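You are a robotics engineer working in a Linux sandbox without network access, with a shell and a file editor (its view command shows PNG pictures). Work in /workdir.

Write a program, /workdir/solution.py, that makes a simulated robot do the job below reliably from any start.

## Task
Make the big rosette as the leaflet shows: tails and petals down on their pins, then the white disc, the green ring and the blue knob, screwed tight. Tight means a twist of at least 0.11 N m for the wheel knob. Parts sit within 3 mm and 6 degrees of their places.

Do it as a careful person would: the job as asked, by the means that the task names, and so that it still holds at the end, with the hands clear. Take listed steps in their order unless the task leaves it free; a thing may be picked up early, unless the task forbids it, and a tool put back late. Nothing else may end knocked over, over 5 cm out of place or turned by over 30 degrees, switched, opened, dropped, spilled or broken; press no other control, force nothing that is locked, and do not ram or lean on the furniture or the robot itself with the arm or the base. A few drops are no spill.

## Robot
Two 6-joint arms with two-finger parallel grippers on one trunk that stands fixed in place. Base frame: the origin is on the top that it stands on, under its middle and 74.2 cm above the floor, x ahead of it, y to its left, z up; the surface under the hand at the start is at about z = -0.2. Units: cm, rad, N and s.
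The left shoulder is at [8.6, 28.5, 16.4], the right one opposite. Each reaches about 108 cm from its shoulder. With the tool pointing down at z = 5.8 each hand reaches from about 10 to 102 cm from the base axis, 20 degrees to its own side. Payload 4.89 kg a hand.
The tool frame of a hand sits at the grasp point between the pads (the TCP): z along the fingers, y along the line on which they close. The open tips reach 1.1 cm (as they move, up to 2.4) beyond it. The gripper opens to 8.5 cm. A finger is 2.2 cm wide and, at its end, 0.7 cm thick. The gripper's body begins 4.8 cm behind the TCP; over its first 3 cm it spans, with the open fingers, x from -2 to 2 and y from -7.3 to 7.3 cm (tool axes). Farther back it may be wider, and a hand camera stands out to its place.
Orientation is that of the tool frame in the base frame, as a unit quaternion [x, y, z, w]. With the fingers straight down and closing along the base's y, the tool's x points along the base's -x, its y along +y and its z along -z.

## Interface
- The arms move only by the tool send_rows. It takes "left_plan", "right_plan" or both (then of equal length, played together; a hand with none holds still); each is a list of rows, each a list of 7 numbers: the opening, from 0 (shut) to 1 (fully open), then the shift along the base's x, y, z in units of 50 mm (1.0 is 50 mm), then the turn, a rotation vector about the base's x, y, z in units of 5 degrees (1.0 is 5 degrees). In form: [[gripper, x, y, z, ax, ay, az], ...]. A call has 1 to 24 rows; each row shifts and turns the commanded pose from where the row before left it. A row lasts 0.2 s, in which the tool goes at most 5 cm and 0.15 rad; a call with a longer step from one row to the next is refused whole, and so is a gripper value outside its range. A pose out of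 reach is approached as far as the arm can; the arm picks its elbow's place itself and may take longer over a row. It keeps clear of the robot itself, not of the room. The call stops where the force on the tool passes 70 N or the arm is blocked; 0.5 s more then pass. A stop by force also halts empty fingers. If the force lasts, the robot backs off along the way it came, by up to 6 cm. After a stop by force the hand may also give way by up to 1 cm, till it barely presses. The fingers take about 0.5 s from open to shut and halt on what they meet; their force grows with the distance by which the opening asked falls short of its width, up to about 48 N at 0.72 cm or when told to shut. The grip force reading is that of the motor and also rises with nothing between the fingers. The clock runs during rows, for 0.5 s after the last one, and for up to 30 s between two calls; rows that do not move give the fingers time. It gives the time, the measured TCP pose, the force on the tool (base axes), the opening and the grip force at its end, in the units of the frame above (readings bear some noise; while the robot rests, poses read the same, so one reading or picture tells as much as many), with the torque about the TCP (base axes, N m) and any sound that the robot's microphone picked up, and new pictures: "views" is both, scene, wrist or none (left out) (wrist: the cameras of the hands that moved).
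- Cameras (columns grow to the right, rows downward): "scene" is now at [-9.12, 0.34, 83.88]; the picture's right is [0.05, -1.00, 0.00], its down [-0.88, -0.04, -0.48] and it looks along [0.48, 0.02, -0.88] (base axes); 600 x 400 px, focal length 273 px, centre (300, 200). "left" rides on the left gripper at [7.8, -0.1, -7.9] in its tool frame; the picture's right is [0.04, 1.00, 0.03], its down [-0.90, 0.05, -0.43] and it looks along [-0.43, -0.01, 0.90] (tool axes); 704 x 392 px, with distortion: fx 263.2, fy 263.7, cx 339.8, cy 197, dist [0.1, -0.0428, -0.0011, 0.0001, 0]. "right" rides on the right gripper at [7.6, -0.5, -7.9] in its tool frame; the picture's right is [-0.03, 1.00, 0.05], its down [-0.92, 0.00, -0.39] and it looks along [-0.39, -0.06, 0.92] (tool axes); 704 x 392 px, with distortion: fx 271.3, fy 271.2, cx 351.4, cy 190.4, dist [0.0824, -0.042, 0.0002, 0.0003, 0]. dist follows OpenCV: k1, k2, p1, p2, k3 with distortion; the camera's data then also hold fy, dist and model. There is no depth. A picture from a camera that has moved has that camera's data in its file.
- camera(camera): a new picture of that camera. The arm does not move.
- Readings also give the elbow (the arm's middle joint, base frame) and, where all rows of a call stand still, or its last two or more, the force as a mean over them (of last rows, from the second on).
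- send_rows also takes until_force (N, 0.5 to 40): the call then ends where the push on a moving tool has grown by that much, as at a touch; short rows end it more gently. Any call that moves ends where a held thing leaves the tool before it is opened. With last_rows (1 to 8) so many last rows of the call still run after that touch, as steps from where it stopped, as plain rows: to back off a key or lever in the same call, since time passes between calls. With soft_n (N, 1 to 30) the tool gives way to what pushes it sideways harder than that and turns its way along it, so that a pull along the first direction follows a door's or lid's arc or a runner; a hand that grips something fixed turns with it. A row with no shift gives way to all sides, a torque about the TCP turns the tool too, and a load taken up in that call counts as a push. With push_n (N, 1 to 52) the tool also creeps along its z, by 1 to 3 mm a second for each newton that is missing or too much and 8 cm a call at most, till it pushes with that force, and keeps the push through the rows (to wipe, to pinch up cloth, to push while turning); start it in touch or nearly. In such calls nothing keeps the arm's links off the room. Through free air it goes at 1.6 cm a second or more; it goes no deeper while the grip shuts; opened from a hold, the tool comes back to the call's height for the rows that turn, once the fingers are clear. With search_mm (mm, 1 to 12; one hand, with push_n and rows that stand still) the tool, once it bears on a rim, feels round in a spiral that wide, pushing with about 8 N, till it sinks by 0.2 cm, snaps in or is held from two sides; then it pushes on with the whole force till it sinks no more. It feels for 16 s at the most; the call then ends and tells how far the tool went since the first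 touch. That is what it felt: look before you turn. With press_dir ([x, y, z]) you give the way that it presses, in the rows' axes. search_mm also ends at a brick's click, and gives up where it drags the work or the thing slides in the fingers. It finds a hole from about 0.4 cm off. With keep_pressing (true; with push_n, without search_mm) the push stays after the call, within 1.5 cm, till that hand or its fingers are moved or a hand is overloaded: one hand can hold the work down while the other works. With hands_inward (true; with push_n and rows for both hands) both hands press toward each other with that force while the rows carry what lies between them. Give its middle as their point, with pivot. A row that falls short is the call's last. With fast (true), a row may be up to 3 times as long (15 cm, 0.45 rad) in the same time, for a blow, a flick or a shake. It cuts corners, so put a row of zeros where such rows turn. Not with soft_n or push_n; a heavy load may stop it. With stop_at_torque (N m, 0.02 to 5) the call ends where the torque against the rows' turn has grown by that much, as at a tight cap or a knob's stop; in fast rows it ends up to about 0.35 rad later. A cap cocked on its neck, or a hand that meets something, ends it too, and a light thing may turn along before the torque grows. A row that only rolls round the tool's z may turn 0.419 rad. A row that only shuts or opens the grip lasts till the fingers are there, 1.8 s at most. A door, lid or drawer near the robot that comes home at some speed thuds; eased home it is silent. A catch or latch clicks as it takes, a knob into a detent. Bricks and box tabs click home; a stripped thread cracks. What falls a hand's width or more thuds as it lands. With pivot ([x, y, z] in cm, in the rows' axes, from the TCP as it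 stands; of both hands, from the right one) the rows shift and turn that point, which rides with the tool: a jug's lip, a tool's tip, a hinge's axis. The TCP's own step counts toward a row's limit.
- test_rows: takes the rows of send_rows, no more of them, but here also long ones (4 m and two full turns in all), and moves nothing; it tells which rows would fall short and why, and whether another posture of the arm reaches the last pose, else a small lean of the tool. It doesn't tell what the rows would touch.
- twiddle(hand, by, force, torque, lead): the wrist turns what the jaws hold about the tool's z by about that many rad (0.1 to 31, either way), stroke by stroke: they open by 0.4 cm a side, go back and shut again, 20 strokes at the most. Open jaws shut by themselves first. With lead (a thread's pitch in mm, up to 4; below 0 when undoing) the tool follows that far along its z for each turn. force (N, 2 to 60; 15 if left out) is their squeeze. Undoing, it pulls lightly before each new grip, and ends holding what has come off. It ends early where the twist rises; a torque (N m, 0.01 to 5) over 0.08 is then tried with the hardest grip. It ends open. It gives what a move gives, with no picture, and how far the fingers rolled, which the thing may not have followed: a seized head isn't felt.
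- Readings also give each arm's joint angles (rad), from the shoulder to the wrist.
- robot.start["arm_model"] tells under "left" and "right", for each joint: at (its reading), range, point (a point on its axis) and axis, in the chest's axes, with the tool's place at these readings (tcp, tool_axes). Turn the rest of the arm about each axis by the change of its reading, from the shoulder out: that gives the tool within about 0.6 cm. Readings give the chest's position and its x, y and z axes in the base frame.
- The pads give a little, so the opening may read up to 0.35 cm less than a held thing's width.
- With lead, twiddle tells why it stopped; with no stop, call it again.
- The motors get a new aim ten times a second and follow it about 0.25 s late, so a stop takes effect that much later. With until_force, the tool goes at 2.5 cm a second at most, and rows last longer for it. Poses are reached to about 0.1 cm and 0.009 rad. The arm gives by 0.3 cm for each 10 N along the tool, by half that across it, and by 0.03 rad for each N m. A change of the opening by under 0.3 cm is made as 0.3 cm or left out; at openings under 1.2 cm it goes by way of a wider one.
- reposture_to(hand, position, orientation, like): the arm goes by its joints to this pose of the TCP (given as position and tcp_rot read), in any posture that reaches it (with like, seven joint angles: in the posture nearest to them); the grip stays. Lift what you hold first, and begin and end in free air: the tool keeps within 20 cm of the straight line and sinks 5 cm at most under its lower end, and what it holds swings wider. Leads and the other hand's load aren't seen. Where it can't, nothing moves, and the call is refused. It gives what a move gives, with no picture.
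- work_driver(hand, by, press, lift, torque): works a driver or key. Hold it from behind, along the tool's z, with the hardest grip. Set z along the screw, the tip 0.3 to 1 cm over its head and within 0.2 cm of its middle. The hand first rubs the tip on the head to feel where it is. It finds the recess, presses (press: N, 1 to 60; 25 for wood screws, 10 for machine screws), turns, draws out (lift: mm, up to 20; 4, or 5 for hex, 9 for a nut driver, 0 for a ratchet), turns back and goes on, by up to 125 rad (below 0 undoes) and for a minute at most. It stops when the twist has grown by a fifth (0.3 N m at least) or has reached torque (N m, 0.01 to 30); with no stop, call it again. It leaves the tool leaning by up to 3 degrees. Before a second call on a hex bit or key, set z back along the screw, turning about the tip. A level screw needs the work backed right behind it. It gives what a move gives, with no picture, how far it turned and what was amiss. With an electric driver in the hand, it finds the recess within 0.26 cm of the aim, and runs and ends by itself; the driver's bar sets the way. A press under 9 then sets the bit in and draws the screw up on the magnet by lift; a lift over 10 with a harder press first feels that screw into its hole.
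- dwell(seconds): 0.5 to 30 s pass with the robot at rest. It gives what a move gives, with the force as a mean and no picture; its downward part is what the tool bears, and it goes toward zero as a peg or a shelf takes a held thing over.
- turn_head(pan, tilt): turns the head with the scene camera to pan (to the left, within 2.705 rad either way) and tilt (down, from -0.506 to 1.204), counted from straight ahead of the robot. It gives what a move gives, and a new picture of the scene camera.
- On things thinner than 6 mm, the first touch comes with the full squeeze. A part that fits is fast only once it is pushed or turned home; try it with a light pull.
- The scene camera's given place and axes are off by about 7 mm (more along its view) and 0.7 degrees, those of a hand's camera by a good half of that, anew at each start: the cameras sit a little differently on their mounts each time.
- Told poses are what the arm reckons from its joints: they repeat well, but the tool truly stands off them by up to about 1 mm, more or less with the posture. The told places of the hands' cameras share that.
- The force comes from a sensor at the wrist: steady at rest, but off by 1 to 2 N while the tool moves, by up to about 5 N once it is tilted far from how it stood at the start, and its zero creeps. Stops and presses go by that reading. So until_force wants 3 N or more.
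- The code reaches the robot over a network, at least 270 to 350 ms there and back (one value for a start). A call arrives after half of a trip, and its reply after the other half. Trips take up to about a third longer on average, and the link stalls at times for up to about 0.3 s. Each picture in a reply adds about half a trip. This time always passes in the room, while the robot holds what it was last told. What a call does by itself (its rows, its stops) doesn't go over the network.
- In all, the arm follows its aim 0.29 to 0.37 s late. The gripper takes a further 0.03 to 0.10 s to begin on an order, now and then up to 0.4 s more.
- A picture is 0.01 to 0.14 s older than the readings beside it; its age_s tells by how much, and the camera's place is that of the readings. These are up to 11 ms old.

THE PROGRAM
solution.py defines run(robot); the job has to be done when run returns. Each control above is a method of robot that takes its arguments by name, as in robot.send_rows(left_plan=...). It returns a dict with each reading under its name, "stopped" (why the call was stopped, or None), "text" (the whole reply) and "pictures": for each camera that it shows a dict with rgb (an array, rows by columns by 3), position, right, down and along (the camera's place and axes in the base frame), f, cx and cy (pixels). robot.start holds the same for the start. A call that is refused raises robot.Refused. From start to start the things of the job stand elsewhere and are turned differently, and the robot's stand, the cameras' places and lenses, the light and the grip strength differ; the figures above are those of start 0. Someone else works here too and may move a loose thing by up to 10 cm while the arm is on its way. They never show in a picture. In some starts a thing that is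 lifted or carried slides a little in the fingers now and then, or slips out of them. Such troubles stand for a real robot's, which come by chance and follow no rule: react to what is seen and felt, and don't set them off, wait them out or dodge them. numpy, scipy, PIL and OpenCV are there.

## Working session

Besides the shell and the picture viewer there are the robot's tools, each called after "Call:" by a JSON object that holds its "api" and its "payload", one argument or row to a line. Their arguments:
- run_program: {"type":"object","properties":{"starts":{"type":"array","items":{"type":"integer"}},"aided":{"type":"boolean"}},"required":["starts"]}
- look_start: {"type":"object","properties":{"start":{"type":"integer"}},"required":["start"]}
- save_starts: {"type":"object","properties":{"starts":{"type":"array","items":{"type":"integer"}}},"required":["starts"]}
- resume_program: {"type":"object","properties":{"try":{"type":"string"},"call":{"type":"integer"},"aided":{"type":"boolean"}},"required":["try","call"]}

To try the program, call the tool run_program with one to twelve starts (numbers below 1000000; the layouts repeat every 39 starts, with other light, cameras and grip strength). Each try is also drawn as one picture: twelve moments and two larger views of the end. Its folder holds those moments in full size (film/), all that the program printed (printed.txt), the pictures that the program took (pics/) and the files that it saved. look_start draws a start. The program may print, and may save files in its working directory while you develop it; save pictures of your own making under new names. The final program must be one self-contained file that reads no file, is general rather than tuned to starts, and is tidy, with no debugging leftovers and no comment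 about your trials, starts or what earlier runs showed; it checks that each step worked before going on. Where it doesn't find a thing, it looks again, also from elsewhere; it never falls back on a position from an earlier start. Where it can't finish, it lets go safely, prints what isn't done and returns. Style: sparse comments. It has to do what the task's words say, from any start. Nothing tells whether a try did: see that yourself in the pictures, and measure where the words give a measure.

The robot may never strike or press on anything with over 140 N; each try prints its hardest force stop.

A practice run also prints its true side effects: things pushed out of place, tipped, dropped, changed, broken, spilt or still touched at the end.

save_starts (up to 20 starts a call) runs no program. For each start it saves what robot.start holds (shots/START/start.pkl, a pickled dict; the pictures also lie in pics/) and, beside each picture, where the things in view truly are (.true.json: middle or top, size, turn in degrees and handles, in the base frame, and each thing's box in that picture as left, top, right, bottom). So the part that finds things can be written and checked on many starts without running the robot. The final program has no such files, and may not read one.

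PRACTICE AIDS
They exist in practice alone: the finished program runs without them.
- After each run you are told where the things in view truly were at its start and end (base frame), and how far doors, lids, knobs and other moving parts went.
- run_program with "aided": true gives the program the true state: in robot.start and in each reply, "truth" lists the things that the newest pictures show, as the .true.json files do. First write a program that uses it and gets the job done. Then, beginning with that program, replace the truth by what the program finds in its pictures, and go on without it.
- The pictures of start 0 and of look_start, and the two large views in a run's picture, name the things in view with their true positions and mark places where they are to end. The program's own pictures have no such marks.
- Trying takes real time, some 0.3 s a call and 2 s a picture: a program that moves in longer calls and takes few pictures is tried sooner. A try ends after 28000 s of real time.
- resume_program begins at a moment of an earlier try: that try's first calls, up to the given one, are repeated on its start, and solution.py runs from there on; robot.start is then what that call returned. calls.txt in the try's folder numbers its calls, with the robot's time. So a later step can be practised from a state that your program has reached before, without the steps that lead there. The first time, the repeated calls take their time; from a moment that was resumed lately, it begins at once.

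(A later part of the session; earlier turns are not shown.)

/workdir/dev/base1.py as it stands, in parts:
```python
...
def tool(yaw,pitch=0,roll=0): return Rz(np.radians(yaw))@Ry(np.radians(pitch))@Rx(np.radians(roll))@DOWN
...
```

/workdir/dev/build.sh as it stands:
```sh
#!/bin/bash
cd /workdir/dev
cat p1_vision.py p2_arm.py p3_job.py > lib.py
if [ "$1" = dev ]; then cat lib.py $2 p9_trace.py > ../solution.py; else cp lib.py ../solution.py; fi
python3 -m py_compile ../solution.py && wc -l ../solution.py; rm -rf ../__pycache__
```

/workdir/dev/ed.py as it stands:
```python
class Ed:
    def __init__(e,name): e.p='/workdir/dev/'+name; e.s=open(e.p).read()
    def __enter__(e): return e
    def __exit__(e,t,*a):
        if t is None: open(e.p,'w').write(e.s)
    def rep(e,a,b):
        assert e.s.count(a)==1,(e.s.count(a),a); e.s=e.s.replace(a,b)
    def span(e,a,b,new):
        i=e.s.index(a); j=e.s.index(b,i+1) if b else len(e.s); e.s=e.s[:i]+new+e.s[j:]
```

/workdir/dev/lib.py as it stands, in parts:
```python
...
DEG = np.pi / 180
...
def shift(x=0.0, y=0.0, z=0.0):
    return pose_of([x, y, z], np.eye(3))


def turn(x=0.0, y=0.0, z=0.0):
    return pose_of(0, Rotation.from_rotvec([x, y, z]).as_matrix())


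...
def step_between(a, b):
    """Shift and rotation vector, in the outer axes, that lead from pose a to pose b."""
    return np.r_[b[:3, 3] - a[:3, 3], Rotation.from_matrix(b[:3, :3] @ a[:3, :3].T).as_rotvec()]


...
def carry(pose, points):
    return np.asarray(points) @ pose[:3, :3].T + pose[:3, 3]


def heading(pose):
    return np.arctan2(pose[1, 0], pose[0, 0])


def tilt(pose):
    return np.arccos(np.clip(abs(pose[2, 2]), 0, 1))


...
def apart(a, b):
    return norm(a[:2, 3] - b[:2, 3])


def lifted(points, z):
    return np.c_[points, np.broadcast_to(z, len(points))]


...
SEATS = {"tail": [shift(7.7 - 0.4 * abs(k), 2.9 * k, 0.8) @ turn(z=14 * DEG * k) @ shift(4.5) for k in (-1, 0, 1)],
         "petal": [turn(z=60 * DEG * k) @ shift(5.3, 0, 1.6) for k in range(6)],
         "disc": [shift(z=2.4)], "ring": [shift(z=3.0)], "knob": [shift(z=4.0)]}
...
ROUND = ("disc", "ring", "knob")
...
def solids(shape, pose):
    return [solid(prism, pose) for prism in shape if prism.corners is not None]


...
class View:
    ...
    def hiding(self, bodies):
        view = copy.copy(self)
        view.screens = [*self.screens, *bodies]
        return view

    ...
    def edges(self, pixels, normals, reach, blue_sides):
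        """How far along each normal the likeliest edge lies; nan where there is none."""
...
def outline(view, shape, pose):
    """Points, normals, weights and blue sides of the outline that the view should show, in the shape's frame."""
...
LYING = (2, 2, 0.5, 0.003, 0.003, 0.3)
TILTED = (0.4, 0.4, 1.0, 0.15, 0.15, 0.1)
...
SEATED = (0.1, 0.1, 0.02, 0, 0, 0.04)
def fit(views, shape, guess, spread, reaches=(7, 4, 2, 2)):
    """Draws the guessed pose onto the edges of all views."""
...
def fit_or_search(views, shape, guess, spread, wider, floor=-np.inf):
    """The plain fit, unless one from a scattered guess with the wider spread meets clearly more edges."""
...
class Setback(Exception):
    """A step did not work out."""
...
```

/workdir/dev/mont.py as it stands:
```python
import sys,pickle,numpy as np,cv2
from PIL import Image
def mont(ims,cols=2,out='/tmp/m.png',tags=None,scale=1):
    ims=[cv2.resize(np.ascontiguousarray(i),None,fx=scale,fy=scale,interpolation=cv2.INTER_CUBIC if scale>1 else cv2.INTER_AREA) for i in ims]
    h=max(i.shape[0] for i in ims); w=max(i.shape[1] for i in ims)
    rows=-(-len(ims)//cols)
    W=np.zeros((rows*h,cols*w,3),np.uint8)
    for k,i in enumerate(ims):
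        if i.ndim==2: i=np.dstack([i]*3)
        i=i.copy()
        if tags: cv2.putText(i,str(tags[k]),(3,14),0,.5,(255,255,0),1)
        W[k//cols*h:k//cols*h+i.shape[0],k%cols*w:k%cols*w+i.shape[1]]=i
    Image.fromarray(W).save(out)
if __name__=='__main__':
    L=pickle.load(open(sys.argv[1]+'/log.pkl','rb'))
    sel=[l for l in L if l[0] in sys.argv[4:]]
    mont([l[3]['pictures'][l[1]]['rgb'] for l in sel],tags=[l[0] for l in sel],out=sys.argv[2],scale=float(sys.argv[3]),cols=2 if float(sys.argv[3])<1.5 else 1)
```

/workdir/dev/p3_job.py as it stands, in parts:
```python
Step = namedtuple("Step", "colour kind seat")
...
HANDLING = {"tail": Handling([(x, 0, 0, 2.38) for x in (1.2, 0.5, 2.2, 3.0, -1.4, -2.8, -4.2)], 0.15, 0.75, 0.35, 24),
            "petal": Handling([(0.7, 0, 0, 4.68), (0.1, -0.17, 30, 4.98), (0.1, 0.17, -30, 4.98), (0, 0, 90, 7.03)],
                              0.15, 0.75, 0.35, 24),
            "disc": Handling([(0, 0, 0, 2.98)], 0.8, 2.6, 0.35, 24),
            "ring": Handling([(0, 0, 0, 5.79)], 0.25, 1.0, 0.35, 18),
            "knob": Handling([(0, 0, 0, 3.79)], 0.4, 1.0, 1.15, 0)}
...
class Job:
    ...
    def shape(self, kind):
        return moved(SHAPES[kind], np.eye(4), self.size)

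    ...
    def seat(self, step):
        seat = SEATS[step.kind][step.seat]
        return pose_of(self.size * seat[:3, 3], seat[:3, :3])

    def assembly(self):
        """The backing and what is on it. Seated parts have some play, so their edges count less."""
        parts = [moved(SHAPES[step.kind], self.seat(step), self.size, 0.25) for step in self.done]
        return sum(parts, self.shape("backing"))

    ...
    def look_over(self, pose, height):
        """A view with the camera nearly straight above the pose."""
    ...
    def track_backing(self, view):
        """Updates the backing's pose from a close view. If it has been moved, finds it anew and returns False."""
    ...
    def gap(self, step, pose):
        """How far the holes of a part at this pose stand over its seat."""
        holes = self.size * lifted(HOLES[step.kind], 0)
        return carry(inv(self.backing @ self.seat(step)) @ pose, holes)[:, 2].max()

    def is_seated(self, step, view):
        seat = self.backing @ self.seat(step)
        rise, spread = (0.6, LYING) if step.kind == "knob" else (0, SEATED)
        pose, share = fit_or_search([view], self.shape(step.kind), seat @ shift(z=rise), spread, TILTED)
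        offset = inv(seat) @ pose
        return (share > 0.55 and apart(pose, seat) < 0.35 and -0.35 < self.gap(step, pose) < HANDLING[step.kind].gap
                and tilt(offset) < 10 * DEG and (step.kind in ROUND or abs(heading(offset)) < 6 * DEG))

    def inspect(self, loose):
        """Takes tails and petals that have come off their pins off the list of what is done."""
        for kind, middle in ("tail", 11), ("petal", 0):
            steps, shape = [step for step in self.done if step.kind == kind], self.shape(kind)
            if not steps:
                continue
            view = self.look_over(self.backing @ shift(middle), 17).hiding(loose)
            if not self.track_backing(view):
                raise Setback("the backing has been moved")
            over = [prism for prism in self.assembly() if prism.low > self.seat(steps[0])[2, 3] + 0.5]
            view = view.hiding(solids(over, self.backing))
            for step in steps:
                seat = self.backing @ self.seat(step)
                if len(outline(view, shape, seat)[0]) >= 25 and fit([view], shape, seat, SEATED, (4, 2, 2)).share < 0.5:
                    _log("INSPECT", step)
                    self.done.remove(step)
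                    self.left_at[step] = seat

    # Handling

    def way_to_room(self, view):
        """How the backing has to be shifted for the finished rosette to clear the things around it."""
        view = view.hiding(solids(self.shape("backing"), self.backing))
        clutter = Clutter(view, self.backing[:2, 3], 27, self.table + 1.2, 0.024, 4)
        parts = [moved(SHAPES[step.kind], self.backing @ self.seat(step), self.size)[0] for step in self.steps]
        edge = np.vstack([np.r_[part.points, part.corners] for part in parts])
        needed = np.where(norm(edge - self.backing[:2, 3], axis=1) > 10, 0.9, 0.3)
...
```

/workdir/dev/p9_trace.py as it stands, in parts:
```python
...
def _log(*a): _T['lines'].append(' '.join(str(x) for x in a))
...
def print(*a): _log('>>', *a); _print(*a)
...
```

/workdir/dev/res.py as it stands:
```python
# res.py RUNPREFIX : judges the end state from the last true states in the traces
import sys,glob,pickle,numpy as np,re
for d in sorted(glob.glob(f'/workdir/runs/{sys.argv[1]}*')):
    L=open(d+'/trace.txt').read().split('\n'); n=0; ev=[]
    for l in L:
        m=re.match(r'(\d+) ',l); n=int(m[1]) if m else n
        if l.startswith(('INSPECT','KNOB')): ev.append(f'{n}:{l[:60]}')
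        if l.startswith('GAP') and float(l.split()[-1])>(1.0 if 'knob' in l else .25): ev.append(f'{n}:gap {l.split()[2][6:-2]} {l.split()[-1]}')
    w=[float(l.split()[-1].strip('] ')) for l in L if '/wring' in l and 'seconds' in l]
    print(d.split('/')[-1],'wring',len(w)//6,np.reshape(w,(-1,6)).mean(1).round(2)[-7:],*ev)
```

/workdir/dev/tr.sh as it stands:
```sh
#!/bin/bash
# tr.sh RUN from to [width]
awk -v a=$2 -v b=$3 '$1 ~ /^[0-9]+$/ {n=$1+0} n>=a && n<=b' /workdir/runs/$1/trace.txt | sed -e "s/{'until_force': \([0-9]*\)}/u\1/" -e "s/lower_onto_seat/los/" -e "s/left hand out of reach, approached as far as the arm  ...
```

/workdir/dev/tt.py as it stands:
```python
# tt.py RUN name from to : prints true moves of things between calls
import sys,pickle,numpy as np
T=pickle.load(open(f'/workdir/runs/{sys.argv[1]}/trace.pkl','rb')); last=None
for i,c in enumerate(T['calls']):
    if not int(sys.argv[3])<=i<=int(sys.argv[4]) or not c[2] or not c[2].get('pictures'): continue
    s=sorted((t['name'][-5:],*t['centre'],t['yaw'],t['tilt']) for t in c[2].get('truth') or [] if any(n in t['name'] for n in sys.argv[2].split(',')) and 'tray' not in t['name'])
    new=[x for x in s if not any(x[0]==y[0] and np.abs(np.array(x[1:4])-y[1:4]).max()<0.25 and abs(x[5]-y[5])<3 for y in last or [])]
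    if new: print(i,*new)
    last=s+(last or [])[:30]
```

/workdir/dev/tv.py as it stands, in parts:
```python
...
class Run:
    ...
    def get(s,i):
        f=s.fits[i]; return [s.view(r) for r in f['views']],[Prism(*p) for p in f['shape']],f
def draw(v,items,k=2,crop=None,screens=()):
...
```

```bash
cd /workdir/dev; python3 res.py 030; python3 tt.py 030_start3 petal,disc,ring 440 810 | cut -c1-250 | tail -40; grep -n "DROP" ../runs/030_start3/trace.txt | cut -c1-150 | tail -4
```

```text
030_start1 wring 6 [-0.03 -0.    0.05  0.05  0.12  0.16] 143:gap tail 0.71 151:gap tail 0.44 157:gap tail 0.41 284:gap tail 0.79 289:gap tail 0.78 874:KNOB 0.98 [ 0.17 -0.01 -0.11]
030_start3 wring 9 [0.08 0.1  0.13 0.14 0.2  0.24 0.3 ] 440:INSPECT Step(colour='orange', kind='petal', seat=1) 807:KNOB 0.96 [ 0.23 -0.02 -0.04]
030_start5 wring 6 [0.02 0.05 0.09 0.1  0.19 0.23] 257:INSPECT Step(colour='orange', kind='petal', seat=2) 343:INSPECT Step(colour='orange', kind='petal', seat=2) 483:INSPECT Step(colour='orange', kind='petal', seat=1) 848:KNOB 0.98 [ 0.17 -0.14 -0.09]
440 (' disc', 39.3, 39.5, 0.4, -95.0, 0) (' ring', 40.6, 26.9, 0.1, 68.0, 0) ('petal', 31.8, 2.2, 0.7, 83.0, 21) ('petal', 32.0, 5.2, 0.9, -109.0, 27) ('petal', 35.7, 15.5, 1.1, 71.0, 180) ('petal', 37.7, 6.2, 1.0, -48.0, 27) ('petal', 38.8, 11.7, 1.
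450 ('petal', 31.6, -0.2, 6.9, 83.0, 21)
456 ('petal', 31.5, -3.0, -0.5, 90.0, 0)
470 ('petal', 30.7, 1.5, 7.2, -109.0, 27)
471 ('petal', 32.4, 6.4, 5.8, -109.0, 2)
472 ('petal', 32.4, 6.4, 2.2, -109.0, 2)
475 ('petal', 32.4, 6.3, 1.2, -109.0, 3)
477 ('petal', 32.4, 6.3, 1.1, -109.0, 0)
492 ('petal', 31.5, -3.1, 5.9, 90.0, 0)
493 ('petal', 30.8, 14.7, 5.8, 131.0, 1)
494 ('petal', 30.8, 14.7, 2.3, 131.0, 1)
497 ('petal', 30.8, 14.7, 1.1, 131.0, 1)
510 ('petal', 46.5, -25.0, 5.9, -84.0, 0)
517 ('petal', 30.7, 6.8, 1.8, 167.0, 0)
531 ('petal', 30.7, 6.7, 5.9, 168.0, 0)
532 ('petal', 29.2, 10.1, 5.8, -170.0, 0)
533 ('petal', 29.2, 10.0, 2.2, -170.0, 1)
538 ('petal', 29.2, 10.1, 1.1, -170.0, 1)
557 (' disc', 39.3, 39.5, 6.3, -91.0, 0)
558 (' disc', 33.9, 4.5, 6.1, 159.0, 0)
564 (' disc', 34.0, 10.9, 2.2, 160.0, 0) ('petal', 38.9, 4.7, 0.4, -46.0, 16)
580 (' ring', 40.6, 26.9, 6.0, 67.0, 0)
581 (' ring', 34.0, 4.5, 6.0, 47.0, 0)
587 (' ring', 33.9, 11.1, 3.0, 44.0, 13)
629 (' disc', 34.0, 11.3, 2.2, 160.0, 0) (' ring', 33.9, 11.4, 2.4, 52.0, 0) ('petal', 30.8, 15.0, 1.1, 131.0, 0) ('petal', 32.4, 6.6, 1.1, -108.0, 0) ('petal', 35.6, 16.0, 1.1, 73.0, 180) ('petal', 38.8, 12.2, 1.1, 11.0, 0)
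807 (' ring', 34.2, 11.4, 2.4, 44.0, 0) ('petal', 29.4, 10.6, 1.0, -172.0, 0) ('petal', 31.3, 15.2, 1.0, 125.0, 0) ('petal', 36.2, 15.7, 1.0, 66.0, 180) ('petal', 39.1, 11.8, 1.0, 5.0, 0) ('petal', 39.6, 4.0, -0.5, -52.0, 0)
749:DROP petal [([32.4, 6.3, 1.1], -109.0, 0), ([30.7, 6.8, 1.8], 167.0, 0)]
834:DROP disc [([34.0, 10.9, 2.2], 160.0, 0)]
872:DROP ring [([33.9, 11.1, 3.0], 44.0, 13)]
937:DROP knob [([34.0, 11.2, 4.3], -180.0, 0)]
```

```bash
cd /workdir/dev; ./tr.sh 030_start3 556 580 190 | grep -v can_go; ./tr.sh 030_start3 436 442 190 | grep -i inspect
```

```text
556 t1301 pick/take/grip l  p [39.38,39.52,2.76] w 2.57 F [0.1,0.4,0.7] M [-0.02,0.08,-0.01] 
557 t1305 pick/look l u10 p [39.34,39.51,8.69] w 2.57 F [1.0,-0.2,-0.3] M [0.03,0.18,0.01] 
   fit 1704 pick/check_grip [557] share 0.97 at [39.32,39.53,5.55] yaw 0.1 tilt 0.2 d [0.01,0.01,0.05] [-0.0,0.2,0.0]
558 t1310 los/line_up/look l  p [33.95,4.4,8.49] w 2.52 F [-0.9,0.0,-0.4] M [-0.02,-0.1,-0.02] 
   fit 1705 los/line_up/check_grip [558] share 0.99 at [33.97,4.44,5.35] yaw -109.8 tilt 0.4 d [0.0,-0.01,-0.0] [-0.1,0.0,0.0]
   fit 1706 los/line_up/track_backing [558] share 0.79 at [34.04,10.93,-0.84] yaw -169.4 tilt 0.0 d [-0.02,0.01,-0.02] [0.0,0.0,0.1]
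559 t1313 los l  p [34.05,10.93,8.51] w 2.52 F [0.5,-0.1,-0.3] M [0.02,0.09,-0.03] 
560 t1314 los l  p [34.05,10.92,8.5] w 3.05 F [0.5,0.0,-0.1] M [0.01,0.08,-0.03] 
561 t1316 los/grip l  p [34.05,10.92,8.5] w 0.0 F [0.4,-0.3,0.0] M [0.04,0.07,-0.02] 
DROP disc [([34.0,10.9,2.2],160.0,0)]
562 t1317 free_hand l u10 p [34.04,10.95,8.6] w 0.0 F [0.3,0.1,0.2] M [-0.01,0.05,-0.03] 
563 t1319 free_hand/let_go/grip l  p [34.04,10.95,8.6] w 1.99 F [0.5,-0.2,0.1] M [0.02,0.07,-0.03] 
564 t1322 free_hand/let_go/look l u10 p [34.03,10.91,12.6] w 1.99 F [0.4,0.1,-0.5] M [0.01,0.09,0.0] 
565 t1323 free_hand l  p [34.03,10.91,12.59] w 1.99 F [0.2,-0.1,-0.5] M [0.03,0.05,-0.01] 
566 t1327 guesses/look_over/look l  p [39.09,10.94,18.98] w 1.99 F [-0.4,0.8,-0.6] M [-0.08,-0.03,-0.03] 
567 t1330 find/look_over/look l  p [39.09,10.94,13.99] w 1.99 F [0.5,-0.4,-0.3] M [0.07,0.08,0.01] 
   fit 1726 find/locate [567] share 0.94 at [34.03,10.86,1.41] yaw -0.0 tilt 1.7 d [-0.01,-0.02,-0.05] [-0.0,0.0,-0.0]
   fit 1727 find/track_backing [567] share 0.84 at [34.02,10.93,-0.85] yaw -169.4 tilt 0.0 d [0.02,-0.01,-0.0] [0.0,-0.0,-0.0]
568 t1332 inspect/look_over/look l  p [28.21,8.88,16.99] w 1.99 F [0.3,0.3,-0.8] M [-0.02,0.07,-0.02] 
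   fit 1740 inspect/track_backing [568] share 0.98 at [34.05,10.99,-0.85] yaw -169.7 tilt 0.0 d [-0.04,-0.05,-0.0] [0.0,0.0,-0.3]
   fit 1741 inspect [568] share 1.00 at [22.84,8.97,-0.1] yaw -170.6 tilt 0.0 d [0.02,-0.02,0.0] [0.0,-0.0,-0.9]
   fit 1742 inspect [568] share 1.00 at [22.66,12.67,-0.1] yaw 176.5 tilt 0.0 d [0.02,0.03,-0.0] [-0.0,-0.0,0.2]
   fit 1743 inspect [568] share 1.00 at [24.04,5.4,-0.1] yaw -156.0 tilt 0.0 d [-0.03,-0.0,-0.0] [0.0,-0.0,-0.3]
569 t1335 inspect/look_over/look l  p [39.05,11.02,16.96] w 1.99 F [0.4,-0.3,-0.7] M [0.02,0.05,-0.01] 
   fit 1744 inspect/track_backing [569] share 0.86 at [34.02,10.97,-0.85] yaw -169.5 tilt 0.0 d [0.03,0.01,-0.0] [0.0,-0.0,0.2]
   fit 1745 is_seated [567] share 0.96 at [34.03,10.86,1.39] yaw -169.5 tilt 0.0 d [0.0,0.11,0.01] [-0.0,0.0,-0.0]
570 t1339 guesses/lookouts/look l  p [33.02,35.97,32.06] w 1.99 F [-0.1,0.2,-0.5] M [-0.04,-0.01,-0.05] 
571 t1342 find/look_over/look l  p [45.6,27.1,13.95] w 1.99 F [-0.3,0.4,0.1] M [-0.06,-0.04,-0.01] 
   fit 1761 find/locate [571] share 1.00 at [40.65,26.96,-0.62] yaw 0.0 tilt 0.0 d [0.02,-0.1,-0.07] [-0.0,-0.0,0.0]
574 t1346 pick l  p [40.66,26.98,9.66] w 6.31 F [0.3,0.7,-0.1] M [-0.09,0.07,-0.01] 
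575 t1349 pick/look l u10 p [40.61,26.89,5.1] w 6.31 F [0.3,-0.1,0.0] M [0.05,0.05,0.01] 
   fit 1762 pick/locate [571,575] share 0.96 at [40.6,26.94,-0.43] yaw 0.0 tilt 0.0 d [-0.05,-0.02,0.18] [0.0,0.0,0.0]
577 t1352 pick/take l u10 p [40.6,26.95,3.61] w 6.31 F [-0.4,-0.2,-0.5] M [0.07,-0.04,0.01] 
578 t1354 pick/take/feel l u4 p [40.63,26.97,1.79] w 6.31 F [0.3,0.2,0.4] M [-0.02,0.05,0.01] 
579 t1356 pick/take/grip l  p [40.64,26.98,1.8] w 5.23 F [-0.2,0.5,-0.3] M [-0.06,0.0,-0.01] 
580 t1360 pick/look l u10 p [40.59,26.94,7.72] w 5.23 F [0.1,-0.2,-0.7] M [0.04,0.01,-0.01] 
   fit 1763 pick/check_grip [580] share 0.98 at [40.63,26.92,5.46] yaw -0.0 tilt 0.2 d [0.11,-0.02,0.0] [0.0,0.1,-0.0]
439 t1023 inspect/look_over/look r  p [28.14,8.91,17.04] w 1.99 F [0.5,0.0,1.0] M [0.05,0.06,-0.03] 
   fit 1289 inspect/track_backing [439] share 0.80 at [34.0,10.94,-0.82] yaw -169.8 tilt 0.0 d [-0.02,-0.04,-0.0] [0.0,0.0,-0.2]
   fit 1302 inspect [439] share 1.00 at [22.77,8.95,-0.08] yaw -170.6 tilt 0.0 d [0.03,-0.03,0.0] [-0.0,0.0,-0.8]
   fit 1303 inspect [439] share 1.00 at [22.59,12.66,-0.08] yaw 176.4 tilt 0.0 d [0.05,0.02,0.0] [0.0,-0.0,0.2]
   fit 1304 inspect [439] share 0.94 at [23.99,5.36,-0.08] yaw -156.2 tilt 0.0 d [-0.03,0.01,0.0] [-0.0,-0.0,-0.4]
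440 t1026 inspect/look_over/look r  p [39.07,11.03,17.03] w 1.99 F [-0.3,0.0,1.1] M [0.05,-0.05,-0.03] 
   fit 1305 inspect/track_backing [440] share 0.83 at [34.0,10.87,-0.82] yaw -169.5 tilt 0.0 d [0.01,0.07,0.0] [0.0,-0.0,0.3]
   fit 1318 inspect [440] share 0.38 at [32.37,6.12,0.67] yaw -110.6 tilt 0.0 d [0.09,0.05,0.0] [-0.0,0.0,-1.1]
INSPECT Step(colour='orange',kind='petal',seat=1)
   fit 1319 inspect [440] share 0.67 at [37.2,6.88,0.67] yaw -50.1 tilt 0.0 d [0.18,-0.16,0.0] [0.0,0.0,-0.7]
   fit 1320 inspect [440] share 1.00 at [38.85,11.78,0.67] yaw 11.1 tilt 0.0 d [-0.0,0.0,0.0] [0.0,0.0,0.6]
   fit 1321 inspect [440] share 0.98 at [35.65,15.56,0.67] yaw 71.3 tilt 0.0 d [0.03,0.01,0.0] [0.0,-0.0,0.7]
```

```bash
cd /workdir/dev; cat t11.py; cat > t13.py <<'E'
# shares of the inspection views against the truth
from tv import *
from multiprocessing import Pool
def one(name):
    R=Run(name); out=[]; J=Job.__new__(Job); seen=set()
    for i,f in enumerate(R.fits):
        if not (f.get('chosen') and f['who']=='inspect/track_backing'): continue
        J.backing=f['pose']; J.size=f['shape'][0][3]/1.6
        (v,),sh,f=R.get(i)
        kind='tail' if norm(v.tool[:2,3]-(5,0)-carry(J.backing,(11,0,0))[:2])<norm(v.tool[:2,3]-(5,0)-J.backing[:2,3]) else 'petal'
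        z=J.seat(Step('x',kind,0))[2,3]
        v=v.hiding(solids([p for p in sh if p.low>z+.5],J.backing)); shape=J.shape(kind)
        for k in range(len(SEATS[kind])):
            step=Step('x',kind,k); s=J.seat(step); seat=J.backing@s
            if not any(p.corners is not None and abs(p.low-z)<.01 and len(p.points)==len(shape[0].points) and norm(p.points[0]-carry(s,lifted(shape[0].points,0))[0,:2])<.1 for p in sh): continue
            ts=[t for t in v.truth if t['name'].endswith(kind)]
            t=min(ts,key=lambda t:norm(t['centre']-seat[:3,3]-(0,0,.4)))
            d=norm(t['centre'][:2]-seat[:2,3]); dz=t['centre'][2]-.38-seat[2,3]; tl=min(t['tilt'],180-t['tilt'])
            true=d<.4 and abs(dz)<.3 and tl<4
            n=len(outline(v,shape,seat)[0]); r=fit([v],shape,seat,SEATED,(4,2,2)); o=inv(seat)@r.pose
            out.append((name,v.id[0],kind,k,true,n,round(r.share,2),round(norm(o[:2,3]),2),round(d,2),round(dz,2),tl))
    return out
if __name__=='__main__':
    names=[d.split('/')[-1] for d in glob.glob('/workdir/runs/02[459]_*')+glob.glob('/workdir/runs/03*')]
    with Pool(2) as p: res=sum(p.map(one,names),[])
    print(len(res),sum(r[4] for r in res))
    for r in res:
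        if r[5]>=12 and (not r[4] or r[6]<.8 or r[7]>.15): print(*r)
    print('n',np.bincount([r[5]//4 for r in res]))
E
python3 t13.py
```

```text
from tv import *
from multiprocessing import Pool
def one(name):
    R=Run(name); out=[]
    for i,f in enumerate(R.fits):
        if f.get('chosen') and 'track_backing' in f['who'] and f['share']>0.5 and ('find' in f['who'] or 'inspect' in f['who'] or 'line_up' in f['who']):
            (v,),sh,f=R.get(i); size=sh[0].high/1.6; B=f['pose']; h=f['kw'].get('held')
            if v.tool[2,3]<7: continue
            scr=[] if h is None else [carry(v.tool,h)]
            if 'find' in f['who']:
                g=[g for g in R.fits[:i] if g.get('chosen')][-1]; scr=[solid(Prism(*g['shape'][0]),g['pose'])]
            for kind in ('tail','petal'):
                for k,s in enumerate(SEATS[kind]):
                    seat=B@pose_of(size*s[:3,3],s[:3,:3]); shape=moved(SHAPES[kind],np.eye(4),size)
                    screens=scr+[solid(p,B) for p in sh if p.corners is not None and p.low>size*s[2,3]+0.5]
                    d=min([norm(np.array(t['centre'])-seat[:3,3]-(0,0,.38)) for t in v.truth if t['name'].endswith(kind)],default=9)
                    n=len(outline(v,shape,seat,screens)[0])
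                    w=copy.copy(v); w.screens=v.screens+screens
                    r=fit([w],shape,seat,(0.1,0.1,0.02,0,0,0.04),(4,2,2))
                    off=inv(seat)@r.pose
                    out.append((name,i,f['who'].split('/')[-2],kind,k,d,n,r.share,norm(off[:2,3]),abs(heading(off))/DEG))
    return out
if __name__=='__main__':
    with Pool(4) as p: res=sum(p.map(one,['024_start1','024_start3','024_start5','024_start8','022_start4','019_start2','019_start6']),[])
    pickle.dump(res,open('/tmp/insp.pkl','wb'))
    for who in ('find','inspect','line_up'):
      for kind in ('tail','petal'):
        for lab,cond in (('on',lambda d:d<0.45),('off',lambda d:d>0.8)):
            s=np.array([r[7] for r in res if r[2]==who and r[3]==kind and cond(r[5]) and r[6]>=30])
            if len(s): print(who,kind,lab,len(s),np.percentile(s,[0,1,5,50,95,99,100]).round(2))
574 558
025_start9 223 tail 0 True 61 0.79 0.06 0.1 0.03 0
025_start9 224 petal 3 True 47 0.72 0.02 0.07 0.07 0
025_start9 224 petal 4 True 63 0.7 0.0 0.04 0.07 0
029_start10 237 tail 2 True 61 0.69 0.0 0.03 0.09 0
029_start10 238 petal 0 True 56 0.66 0.01 0.13 0.09 0
029_start10 238 petal 1 True 63 0.75 0.01 0.02 0.09 0
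029_start10 298 tail 2 True 61 0.7 0.01 0.05 0.07 0
029_start11 250 petal 0 True 63 0.79 0.06 0.04 -0.01 0
029_start11 250 petal 5 True 63 0.79 0.04 0.02 -0.01 0
025_start10 300 tail 2 True 61 0.75 0.04 0.08 0.04 0
025_start10 301 petal 1 True 63 0.76 0.02 0.01 0.04 0
025_start10 362 tail 2 True 61 0.74 0.04 0.07 0.04 0
025_start7 237 petal 0 True 63 0.65 0.05 0.1 0.03 0
029_start14 257 tail 2 True 61 0.79 0.04 0.02 -0.04 0
029_start14 258 petal 0 True 63 0.76 0.05 0.13 0.02 0
029_start14 275 petal 0 True 63 0.6 0.05 0.12 0.03 0
029_start13 223 tail 0 True 61 0.79 0.06 0.11 -0.19 0
029_start13 224 petal 5 True 63 0.65 0.01 0.02 -0.12 0
025_start11 237 petal 0 True 63 0.72 0.05 0.07 -0.03 0
025_start0 247 petal 0 True 63 0.62 0.07 0.08 -0.06 0
025_start0 247 petal 5 True 63 0.71 0.05 0.1 -0.06 0
030_start5 218 petal 1 True 58 0.68 0.01 0.1 -0.01 0
030_start5 257 petal 1 True 60 0.76 0.02 0.15 0.0 0
030_start5 257 petal 2 False 63 0.4 0.08 1.29 -0.2 26
030_start5 271 petal 1 True 63 0.78 0.02 0.11 -0.01 0
030_start5 291 petal 1 True 60 0.74 0.0 0.15 -0.0 0
030_start5 303 petal 1 True 60 0.72 0.03 0.14 -0.0 0
030_start5 343 petal 2 False 63 0.47 0.11 1.05 -0.11 27
030_start5 415 petal 1 True 63 0.79 0.03 0.12 0.01 0
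030_start5 457 petal 1 True 63 0.76 0.03 0.03 -0.01 0
030_start5 462 petal 0 True 63 0.7 0.04 0.12 -0.02 0
030_start5 462 petal 1 True 63 0.75 0.04 0.03 -0.02 0
030_start5 483 petal 0 True 63 0.71 0.02 0.15 -0.01 0
030_start5 483 petal 1 False 42 0.44 0.04 0.33 0.19 25
030_start5 547 petal 1 True 63 0.73 0.09 0.09 -0.0 0
030_start5 571 petal 1 True 63 0.78 0.11 0.1 -0.01 0
030_start1 602 petal 1 True 63 0.77 0.05 0.16 -0.06 0
030_start1 625 petal 1 True 63 0.78 0.04 0.16 -0.06 0
030_start3 302 petal 1 True 63 0.67 0.01 0.03 0.05 0
030_start3 340 petal 1 True 63 0.77 0.01 0.05 0.03 0
030_start3 340 petal 2 False 52 0.71 0.12 0.97 -0.07 28
030_start3 360 petal 1 True 63 0.74 0.02 0.05 0.02 0
030_start3 360 petal 2 False 63 0.71 0.16 1.0 -0.08 28
030_start3 402 petal 1 True 63 0.74 0.01 0.04 0.03 0
030_start3 402 petal 2 False 63 0.75 0.17 0.99 -0.07 28
030_start3 440 petal 1 False 51 0.38 0.1 1.08 -0.15 27
030_start3 440 petal 2 False 63 0.67 0.24 1.04 -0.05 27
030_start3 461 petal 2 False 63 0.63 0.26 1.1 -0.05 27
030_start3 481 petal 1 True 63 0.77 0.04 0.03 0.05 0
030_start3 481 petal 2 False 63 0.64 0.29 1.11 -0.15 27
030_start3 522 petal 1 True 34 0.75 0.02 0.01 0.04 0
030_start3 522 petal 2 False 63 0.67 0.29 1.12 -0.16 27
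030_start3 546 petal 2 False 63 0.68 0.33 1.18 -0.15 26
030_start3 569 petal 2 False 20 0.25 0.06 3.02 -0.62 16
030_start3 592 petal 2 False 20 0.1 0.02 3.0 -0.61 16
030_start3 613 petal 2 False 20 0.15 0.03 3.02 -0.61 16
030_start3 634 petal 2 False 20 0.1 0.05 3.31 -0.6 15
n [  1   2   3   4   5  98   9   0   1   0   1  46   9   9   9 259 118]
```

```bash
cd /workdir/dev; python3 - <<'E'
from ed import Ed
with Ed('t13.py') as e:
    e.rep("round(d,2),round(dz,2),tl))","round(d,2),round(dz,2),tl,J.is_seated(step,v),round(q.share,2),round(tilt(q.pose)/DEG)))")
    e.rep("o=inv(seat)@r.pose","o=inv(seat)@r.pose; q=fit([v],shape,seat@shift(.8,0,-.1)@turn(y=26*DEG),(.3,.2,.1,.02,.05,.1))")
    e.rep("(not r[4] or r[6]<.8 or r[7]>.15)","(not r[4] or not r[11] or (r[12]>r[6] and r[13]>10))")
E
python3 t13.py
```

```text
574 558
025_start9 224 petal 3 True 47 0.72 0.02 0.07 0.07 0 False 0.4 27
025_start9 224 petal 4 True 63 0.7 0.0 0.04 0.07 0 False 0.49 29
029_start10 238 petal 0 True 56 0.66 0.01 0.13 0.09 0 False 0.41 32
029_start10 238 petal 1 True 63 0.75 0.01 0.02 0.09 0 False 0.48 30
029_start10 298 tail 2 True 61 0.7 0.01 0.05 0.07 0 False 0.62 23
029_start11 250 petal 5 True 63 0.79 0.04 0.02 -0.01 0 False 0.39 34
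029_start11 308 petal 0 True 22 0.95 0.03 0.1 -0.02 0 True 0.96 26
025_start10 301 petal 1 True 63 0.76 0.02 0.01 0.04 0 False 0.43 30
025_start10 301 petal 2 True 63 0.82 0.03 0.05 0.04 0 False 0.52 28
025_start7 237 petal 0 True 63 0.65 0.05 0.1 0.03 0 False 0.56 31
025_start7 237 petal 5 True 45 0.82 0.04 0.05 0.03 0 False 0.28 27
029_start14 258 petal 0 True 63 0.76 0.05 0.13 0.02 0 False 0.59 30
029_start14 275 petal 0 True 63 0.6 0.05 0.12 0.03 0 False 0.58 34
029_start14 330 petal 0 True 24 0.86 0.06 0.14 0.1 0 True 0.96 26
029_start13 224 petal 4 True 50 0.8 0.05 0.08 -0.12 0 False 0.48 27
029_start13 224 petal 5 True 63 0.65 0.01 0.02 -0.12 0 False 0.36 31
025_start11 303 petal 5 True 24 0.95 0.12 0.08 -0.01 0 True 0.96 26
025_start0 247 petal 0 True 63 0.62 0.07 0.08 -0.06 0 False 0.52 26
025_start0 247 petal 5 True 63 0.71 0.05 0.1 -0.06 0 False 0.42 29
030_start5 218 petal 1 True 58 0.68 0.01 0.1 -0.01 0 False 0.51 30
030_start5 257 petal 1 True 60 0.76 0.02 0.15 0.0 0 False 0.55 30
030_start5 257 petal 2 False 63 0.4 0.08 1.29 -0.2 26 False 0.58 23
030_start5 271 petal 1 True 63 0.78 0.02 0.11 -0.01 0 False 0.42 30
030_start5 291 petal 1 True 60 0.74 0.0 0.15 -0.0 0 False 0.52 30
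030_start5 303 petal 1 True 60 0.72 0.03 0.14 -0.0 0 False 0.55 31
030_start5 343 petal 2 False 63 0.47 0.11 1.05 -0.11 27 False 0.99 27
030_start5 352 petal 1 True 63 0.82 0.02 0.08 -0.01 0 False 0.43 30
030_start5 373 petal 1 True 63 0.83 0.03 0.07 0.0 0 False 0.47 30
030_start5 415 petal 1 True 63 0.79 0.03 0.12 0.01 0 False 0.45 30
030_start5 457 petal 1 True 63 0.76 0.03 0.03 -0.01 0 False 0.46 30
030_start5 462 petal 0 True 63 0.7 0.04 0.12 -0.02 0 False 0.55 28
030_start5 462 petal 1 True 63 0.75 0.04 0.03 -0.02 0 False 0.61 29
030_start5 483 petal 0 True 63 0.71 0.02 0.15 -0.01 0 False 0.5 28
030_start5 483 petal 1 False 42 0.44 0.04 0.33 0.19 25 False 0.65 26
030_start1 602 petal 1 True 63 0.77 0.05 0.16 -0.06 0 False 0.5 30
030_start1 625 petal 1 True 63 0.78 0.04 0.16 -0.06 0 False 0.56 29
030_start3 302 petal 1 True 63 0.67 0.01 0.03 0.05 0 False 0.61 27
030_start3 340 petal 2 False 52 0.71 0.12 0.97 -0.07 28 True 0.93 27
030_start3 360 petal 1 True 63 0.74 0.02 0.05 0.02 0 False 0.55 30
030_start3 360 petal 2 False 63 0.71 0.16 1.0 -0.08 28 True 0.96 28
030_start3 402 petal 2 False 63 0.75 0.17 0.99 -0.07 28 True 0.98 28
030_start3 440 petal 1 False 51 0.38 0.1 1.08 -0.15 27 False 0.94 26
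030_start3 440 petal 2 False 63 0.67 0.24 1.04 -0.05 27 True 0.98 27
030_start3 461 petal 2 False 63 0.63 0.26 1.1 -0.05 27 False 0.97 27
030_start3 481 petal 2 False 63 0.64 0.29 1.11 -0.15 27 False 0.94 26
030_start3 522 petal 1 True 34 0.75 0.02 0.01 0.04 0 False 0.88 26
030_start3 522 petal 2 False 63 0.67 0.29 1.12 -0.16 27 True 0.96 27
030_start3 546 petal 2 False 63 0.68 0.33 1.18 -0.15 26 False 0.97 26
030_start3 569 petal 2 False 20 0.25 0.06 3.02 -0.62 16 False 0.3 27
030_start3 592 petal 2 False 20 0.1 0.02 3.0 -0.61 16 False 0.15 26
030_start3 613 petal 2 False 20 0.15 0.03 3.02 -0.61 16 False 0.26 27
030_start3 634 petal 2 False 20 0.1 0.05 3.31 -0.6 15 False 0.37 28
n [  1   2   3   4   5  98   9   0   1   0   1  46   9   9   9 259 118]
```

```bash
cd /workdir/dev; cat > /tmp/k.py <<'E'
import sys; sys.path.insert(0,'/workdir/dev')
from tv import *
ims=[];tags=[]
for name,c,k in (('029_start10',238,0),('029_start14',275,0),('030_start5',218,1),('025_start0',247,0)):
  R=Run(name); J=Job.__new__(Job)
  for i,f in enumerate(R.fits):
    if f.get('chosen') and f['who']=='inspect/track_backing' and f['views'][0][0][0]==c:
        J.backing=f['pose']; J.size=f['shape'][0][3]/1.6
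        (v,),sh,f=R.get(i); step=Step('x','petal',k); seat=J.backing@J.seat(step); sh=J.shape('petal')
        p=fit([v],sh,seat,SEATED); q=fit_or_search([v],sh,seat,SEATED,TILTED)
        print(p.share,q.share,(inv(seat)@q.pose)[:3,3],step_between(np.eye(4),inv(seat)@q.pose)[3:]/DEG)
        ims+= [draw(v,[(sh,p.pose)],4,350),draw(v,[(sh,q.pose)],4,350)]; tags+=[name,'wide']
mont(ims,4,'/tmp/m.png',tags)
E
python3 /tmp/k.py
```

```text
0.6607142857142857 0.9613899613899614 [0.031 0.072 0.203] [ 10.745 -14.014   0.075]
0.7936507936507936 0.9206349206349206 [ 0.059 -0.089 -0.601] [-2.661  1.69   0.946]
0.6807692307692309 0.9827586206896551 [ 0.095  0.022 -0.218] [  1.063 -12.799  -4.451]
0.6231884057971016 0.8405797101449276 [-0.078  0.051  0.266] [1.966 6.652 1.149]
```

View /tmp/m.png

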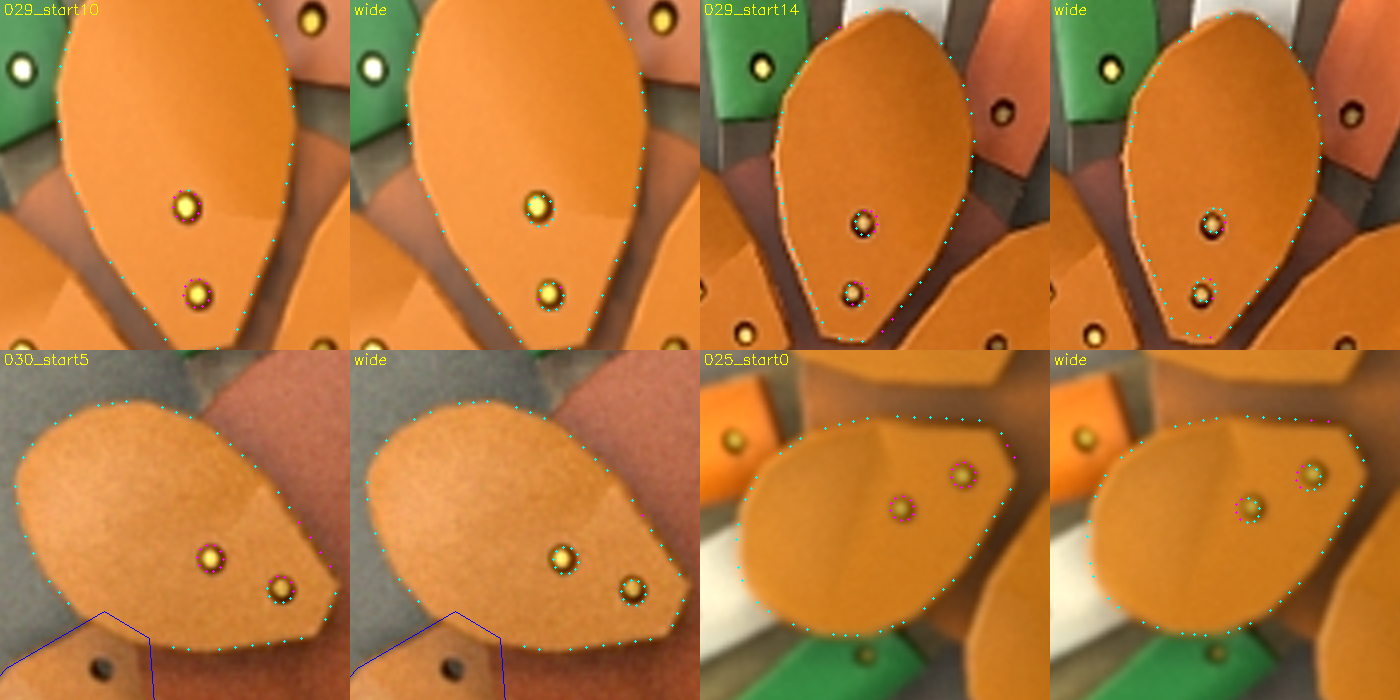

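```bash
cd /workdir/dev; python3 - <<'E'
from ed import Ed
with Ed('t13.py') as e:
    e.rep("n=len(outline(v,shape,seat)[0]);","shape=shape[:1]; J.shape=lambda k:Job.shape(J,k)[:1]; n=len(outline(v,shape,seat)[0]);")
    e.rep("(not r[4] or not r[11] or","(not r[4] or r[6]<.8 or not r[11] or")
E
python3 t13.py
```

```text
574 558
029_start11 308 petal 5 True 24 0.92 0.08 0.06 -0.02 0 True 0.96 26
029_start14 258 petal 0 True 43 0.77 0.04 0.13 0.02 0 False 0.91 25
029_start14 275 petal 0 True 43 0.77 0.04 0.12 0.03 0 False 0.84 25
029_start14 330 petal 0 True 24 0.86 0.06 0.14 0.1 0 True 1.0 26
025_start11 303 petal 5 True 24 0.95 0.12 0.08 -0.01 0 True 0.96 26
030_start5 257 petal 2 False 43 0.36 0.19 1.29 -0.2 26 False 0.93 26
030_start5 343 petal 2 False 43 0.41 0.12 1.05 -0.11 27 False 0.99 27
030_start5 483 petal 1 False 22 0.57 0.05 0.33 0.19 25 False 0.51 26
030_start5 653 petal 0 True 24 0.96 0.11 0.11 0.02 0 True 0.97 25
030_start1 665 petal 5 True 18 0.95 0.05 0.13 -0.08 0 True 1.0 26
030_start1 703 petal 5 True 18 0.94 0.05 0.14 -0.09 0 True 1.0 26
030_start3 340 petal 2 False 32 0.68 0.09 0.97 -0.07 28 False 0.8 26
030_start3 360 petal 2 False 43 0.71 0.13 1.0 -0.08 28 False 0.9 27
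030_start3 402 petal 2 False 43 0.75 0.17 0.99 -0.07 28 False 0.95 27
030_start3 440 petal 1 False 31 0.2 0.12 1.08 -0.15 27 False 0.82 26
030_start3 440 petal 2 False 43 0.54 0.19 1.04 -0.05 27 False 0.92 26
030_start3 461 petal 2 False 43 0.63 0.22 1.1 -0.05 27 False 0.89 26
030_start3 481 petal 2 False 43 0.5 0.24 1.11 -0.15 27 False 0.88 26
030_start3 522 petal 2 False 43 0.63 0.25 1.12 -0.16 27 False 0.9 26
030_start3 546 petal 2 False 43 0.47 0.26 1.18 -0.15 26 False 0.92 26
030_start3 569 petal 2 False 20 0.25 0.06 3.02 -0.62 16 False 0.27 26
030_start3 592 petal 2 False 20 0.1 0.02 3.0 -0.61 16 False 0.23 27
030_start3 613 petal 2 False 20 0.15 0.03 3.02 -0.61 16 False 0.35 27
030_start3 634 petal 2 False 20 0.1 0.05 3.31 -0.6 15 False 0.37 28
n [  1   2   3   4   5  99  13   7  50  11 261 118]
```

```bash
cd /workdir/dev; python3 - <<'E'
from ed import Ed
with Ed('p3_job.py') as e:
    e.span('    def is_seated(self, step, view):','    # Handling','''    def is_seated(self, step, view):
        """The holes of tails and petals do not count here, as the pins in them have stronger edges."""
        seat, shape = self.backing @ self.seat(step), self.shape(step.kind)
        rise, spread = (0.6, LYING) if step.kind == "knob" else (0, SEATED)
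        pose, share = fit_or_search([view], shape if step.kind in ROUND else shape[:1], seat @ shift(z=rise), spread,
                                    TILTED, floor=seat[2, 3] - 0.35)
        return (share > 0.65 and apart(pose, seat) < 0.35 and self.gap(step, pose) < HANDLING[step.kind].gap
                and tilt(pose) < 10 * DEG and (step.kind in ROUND or abs(heading(inv(seat) @ pose)) < 6 * DEG))

    def inspect(self, loose):
        """Takes tails and petals that have come off their pins off the list of what is done."""
        for kind, middle in ("tail", 11), ("petal", 0):
            steps = [step for step in self.done if step.kind == kind]
            if not steps:
                continue
            view = self.look_over(self.backing @ shift(middle), 17).hiding(loose)
            if not self.track_backing(view):
                raise Setback("the backing has been moved")
            over = [prism for prism in self.assembly() if prism.low > self.seat(steps[0])[2, 3] + 0.5]
            view = view.hiding(solids(over, self.backing))
            for step in steps:
                seat = self.backing @ self.seat(step)
                if len(outline(view, self.shape(kind)[:1], seat)[0]) >= 16 and not self.is_seated(step, view):
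                    _log("INSPECT", step)
                    self.done.remove(step)
                    self.left_at[step] = seat

''')
E
./build.sh dev; python3 t12.py; sed -i 's/(not r\[4\] or r\[6\]<.8 or not r\[11\] or (r\[12\]>r\[6\] and r\[13\]>10))/r[4]!=r[11]/' t13.py; python3 t13.py
```

```text
1308 ../solution.py
231 222
022_start4 130 tail False False 0.39 -0.77 17
025_start9 608 knob False True 0.3 0.6 9
025_start9 654 knob False False 0.3 0.6 9
024_start8 557 petal False False 0.62 -0.23 13
024_start8 660 petal False False 0.9 0.75 1
022_start1 129 tail False False 0.83 -0.1 0
024_start3 816 petal False False 0.75 0.09 0
024_start1 123 tail False False 0.77 -0.8 11
024_start1 776 petal False False 4.03 -2.03 90
024_start1 1043 petal True False 0.15 -0.06 0
574 558
029_start14 258 petal 0 True 43 0.77 0.04 0.13 0.02 0 False 0.91 25
029_start14 275 petal 0 True 43 0.77 0.04 0.12 0.03 0 False 0.84 25
n [  1   2   3   4   5  99  13   7  50  11 261 118]
```

```bash
cd /workdir/dev; cat > /tmp/k.py <<'E'
import sys; sys.path.insert(0,'/workdir/dev')
from tv import *
ims=[];tags=[]
def go(R,J,v,k):
        global ims,tags
        step=Step('x','petal',k); seat=J.backing@J.seat(step); sh=J.shape('petal')[:1]
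        p=fit([v],sh,seat,SEATED); q=fit_or_search([v],sh,seat,SEATED,TILTED,floor=seat[2,3]-.35)
        print(p.share,q.share,(inv(seat)@q.pose)[:3,3],step_between(np.eye(4),inv(seat)@q.pose)[3:]/DEG)
        ims+= [draw(v,[(sh,p.pose)],4,350),draw(v,[(sh,q.pose)],4,350)]; tags+=[R.name,'wide']
for name,c,k in (('029_start14',258,0),('029_start14',275,0),('024_start1',-1043,0)):
  R=Run(name); J=Job.__new__(Job)
  for i,f in enumerate(R.fits):
    if f.get('chosen') and 'track_backing' in f['who']: J.backing=f['pose']; J.size=f['shape'][0][3]/1.6
    if f.get('chosen') and f['who']=='inspect/track_backing' and f['views'][0][0][0]==c: go(R,J,R.get(i)[0][0],k)
    if i==-c: go(R,J,R.get(i)[0][0],min(range(6),key=lambda k:apart(J.backing@J.seat(Step('x','petal',k)),f['pose'])))
mont(ims,4,'/tmp/m.png',tags)
E
python3 /tmp/k.py
```

```text
0.7674418604651163 0.9902912621359223 [ 0.008 -0.064 -0.093] [-1.32  10.334  0.666]
0.7674418604651163 0.9893617021276596 [ 0.03  -0.039 -0.226] [ 2.262 10.348  0.968]
0.8117647058823529 0.9873417721518988 [ 0.361 -0.034 -0.336] [-5.568  1.753  1.646]
```

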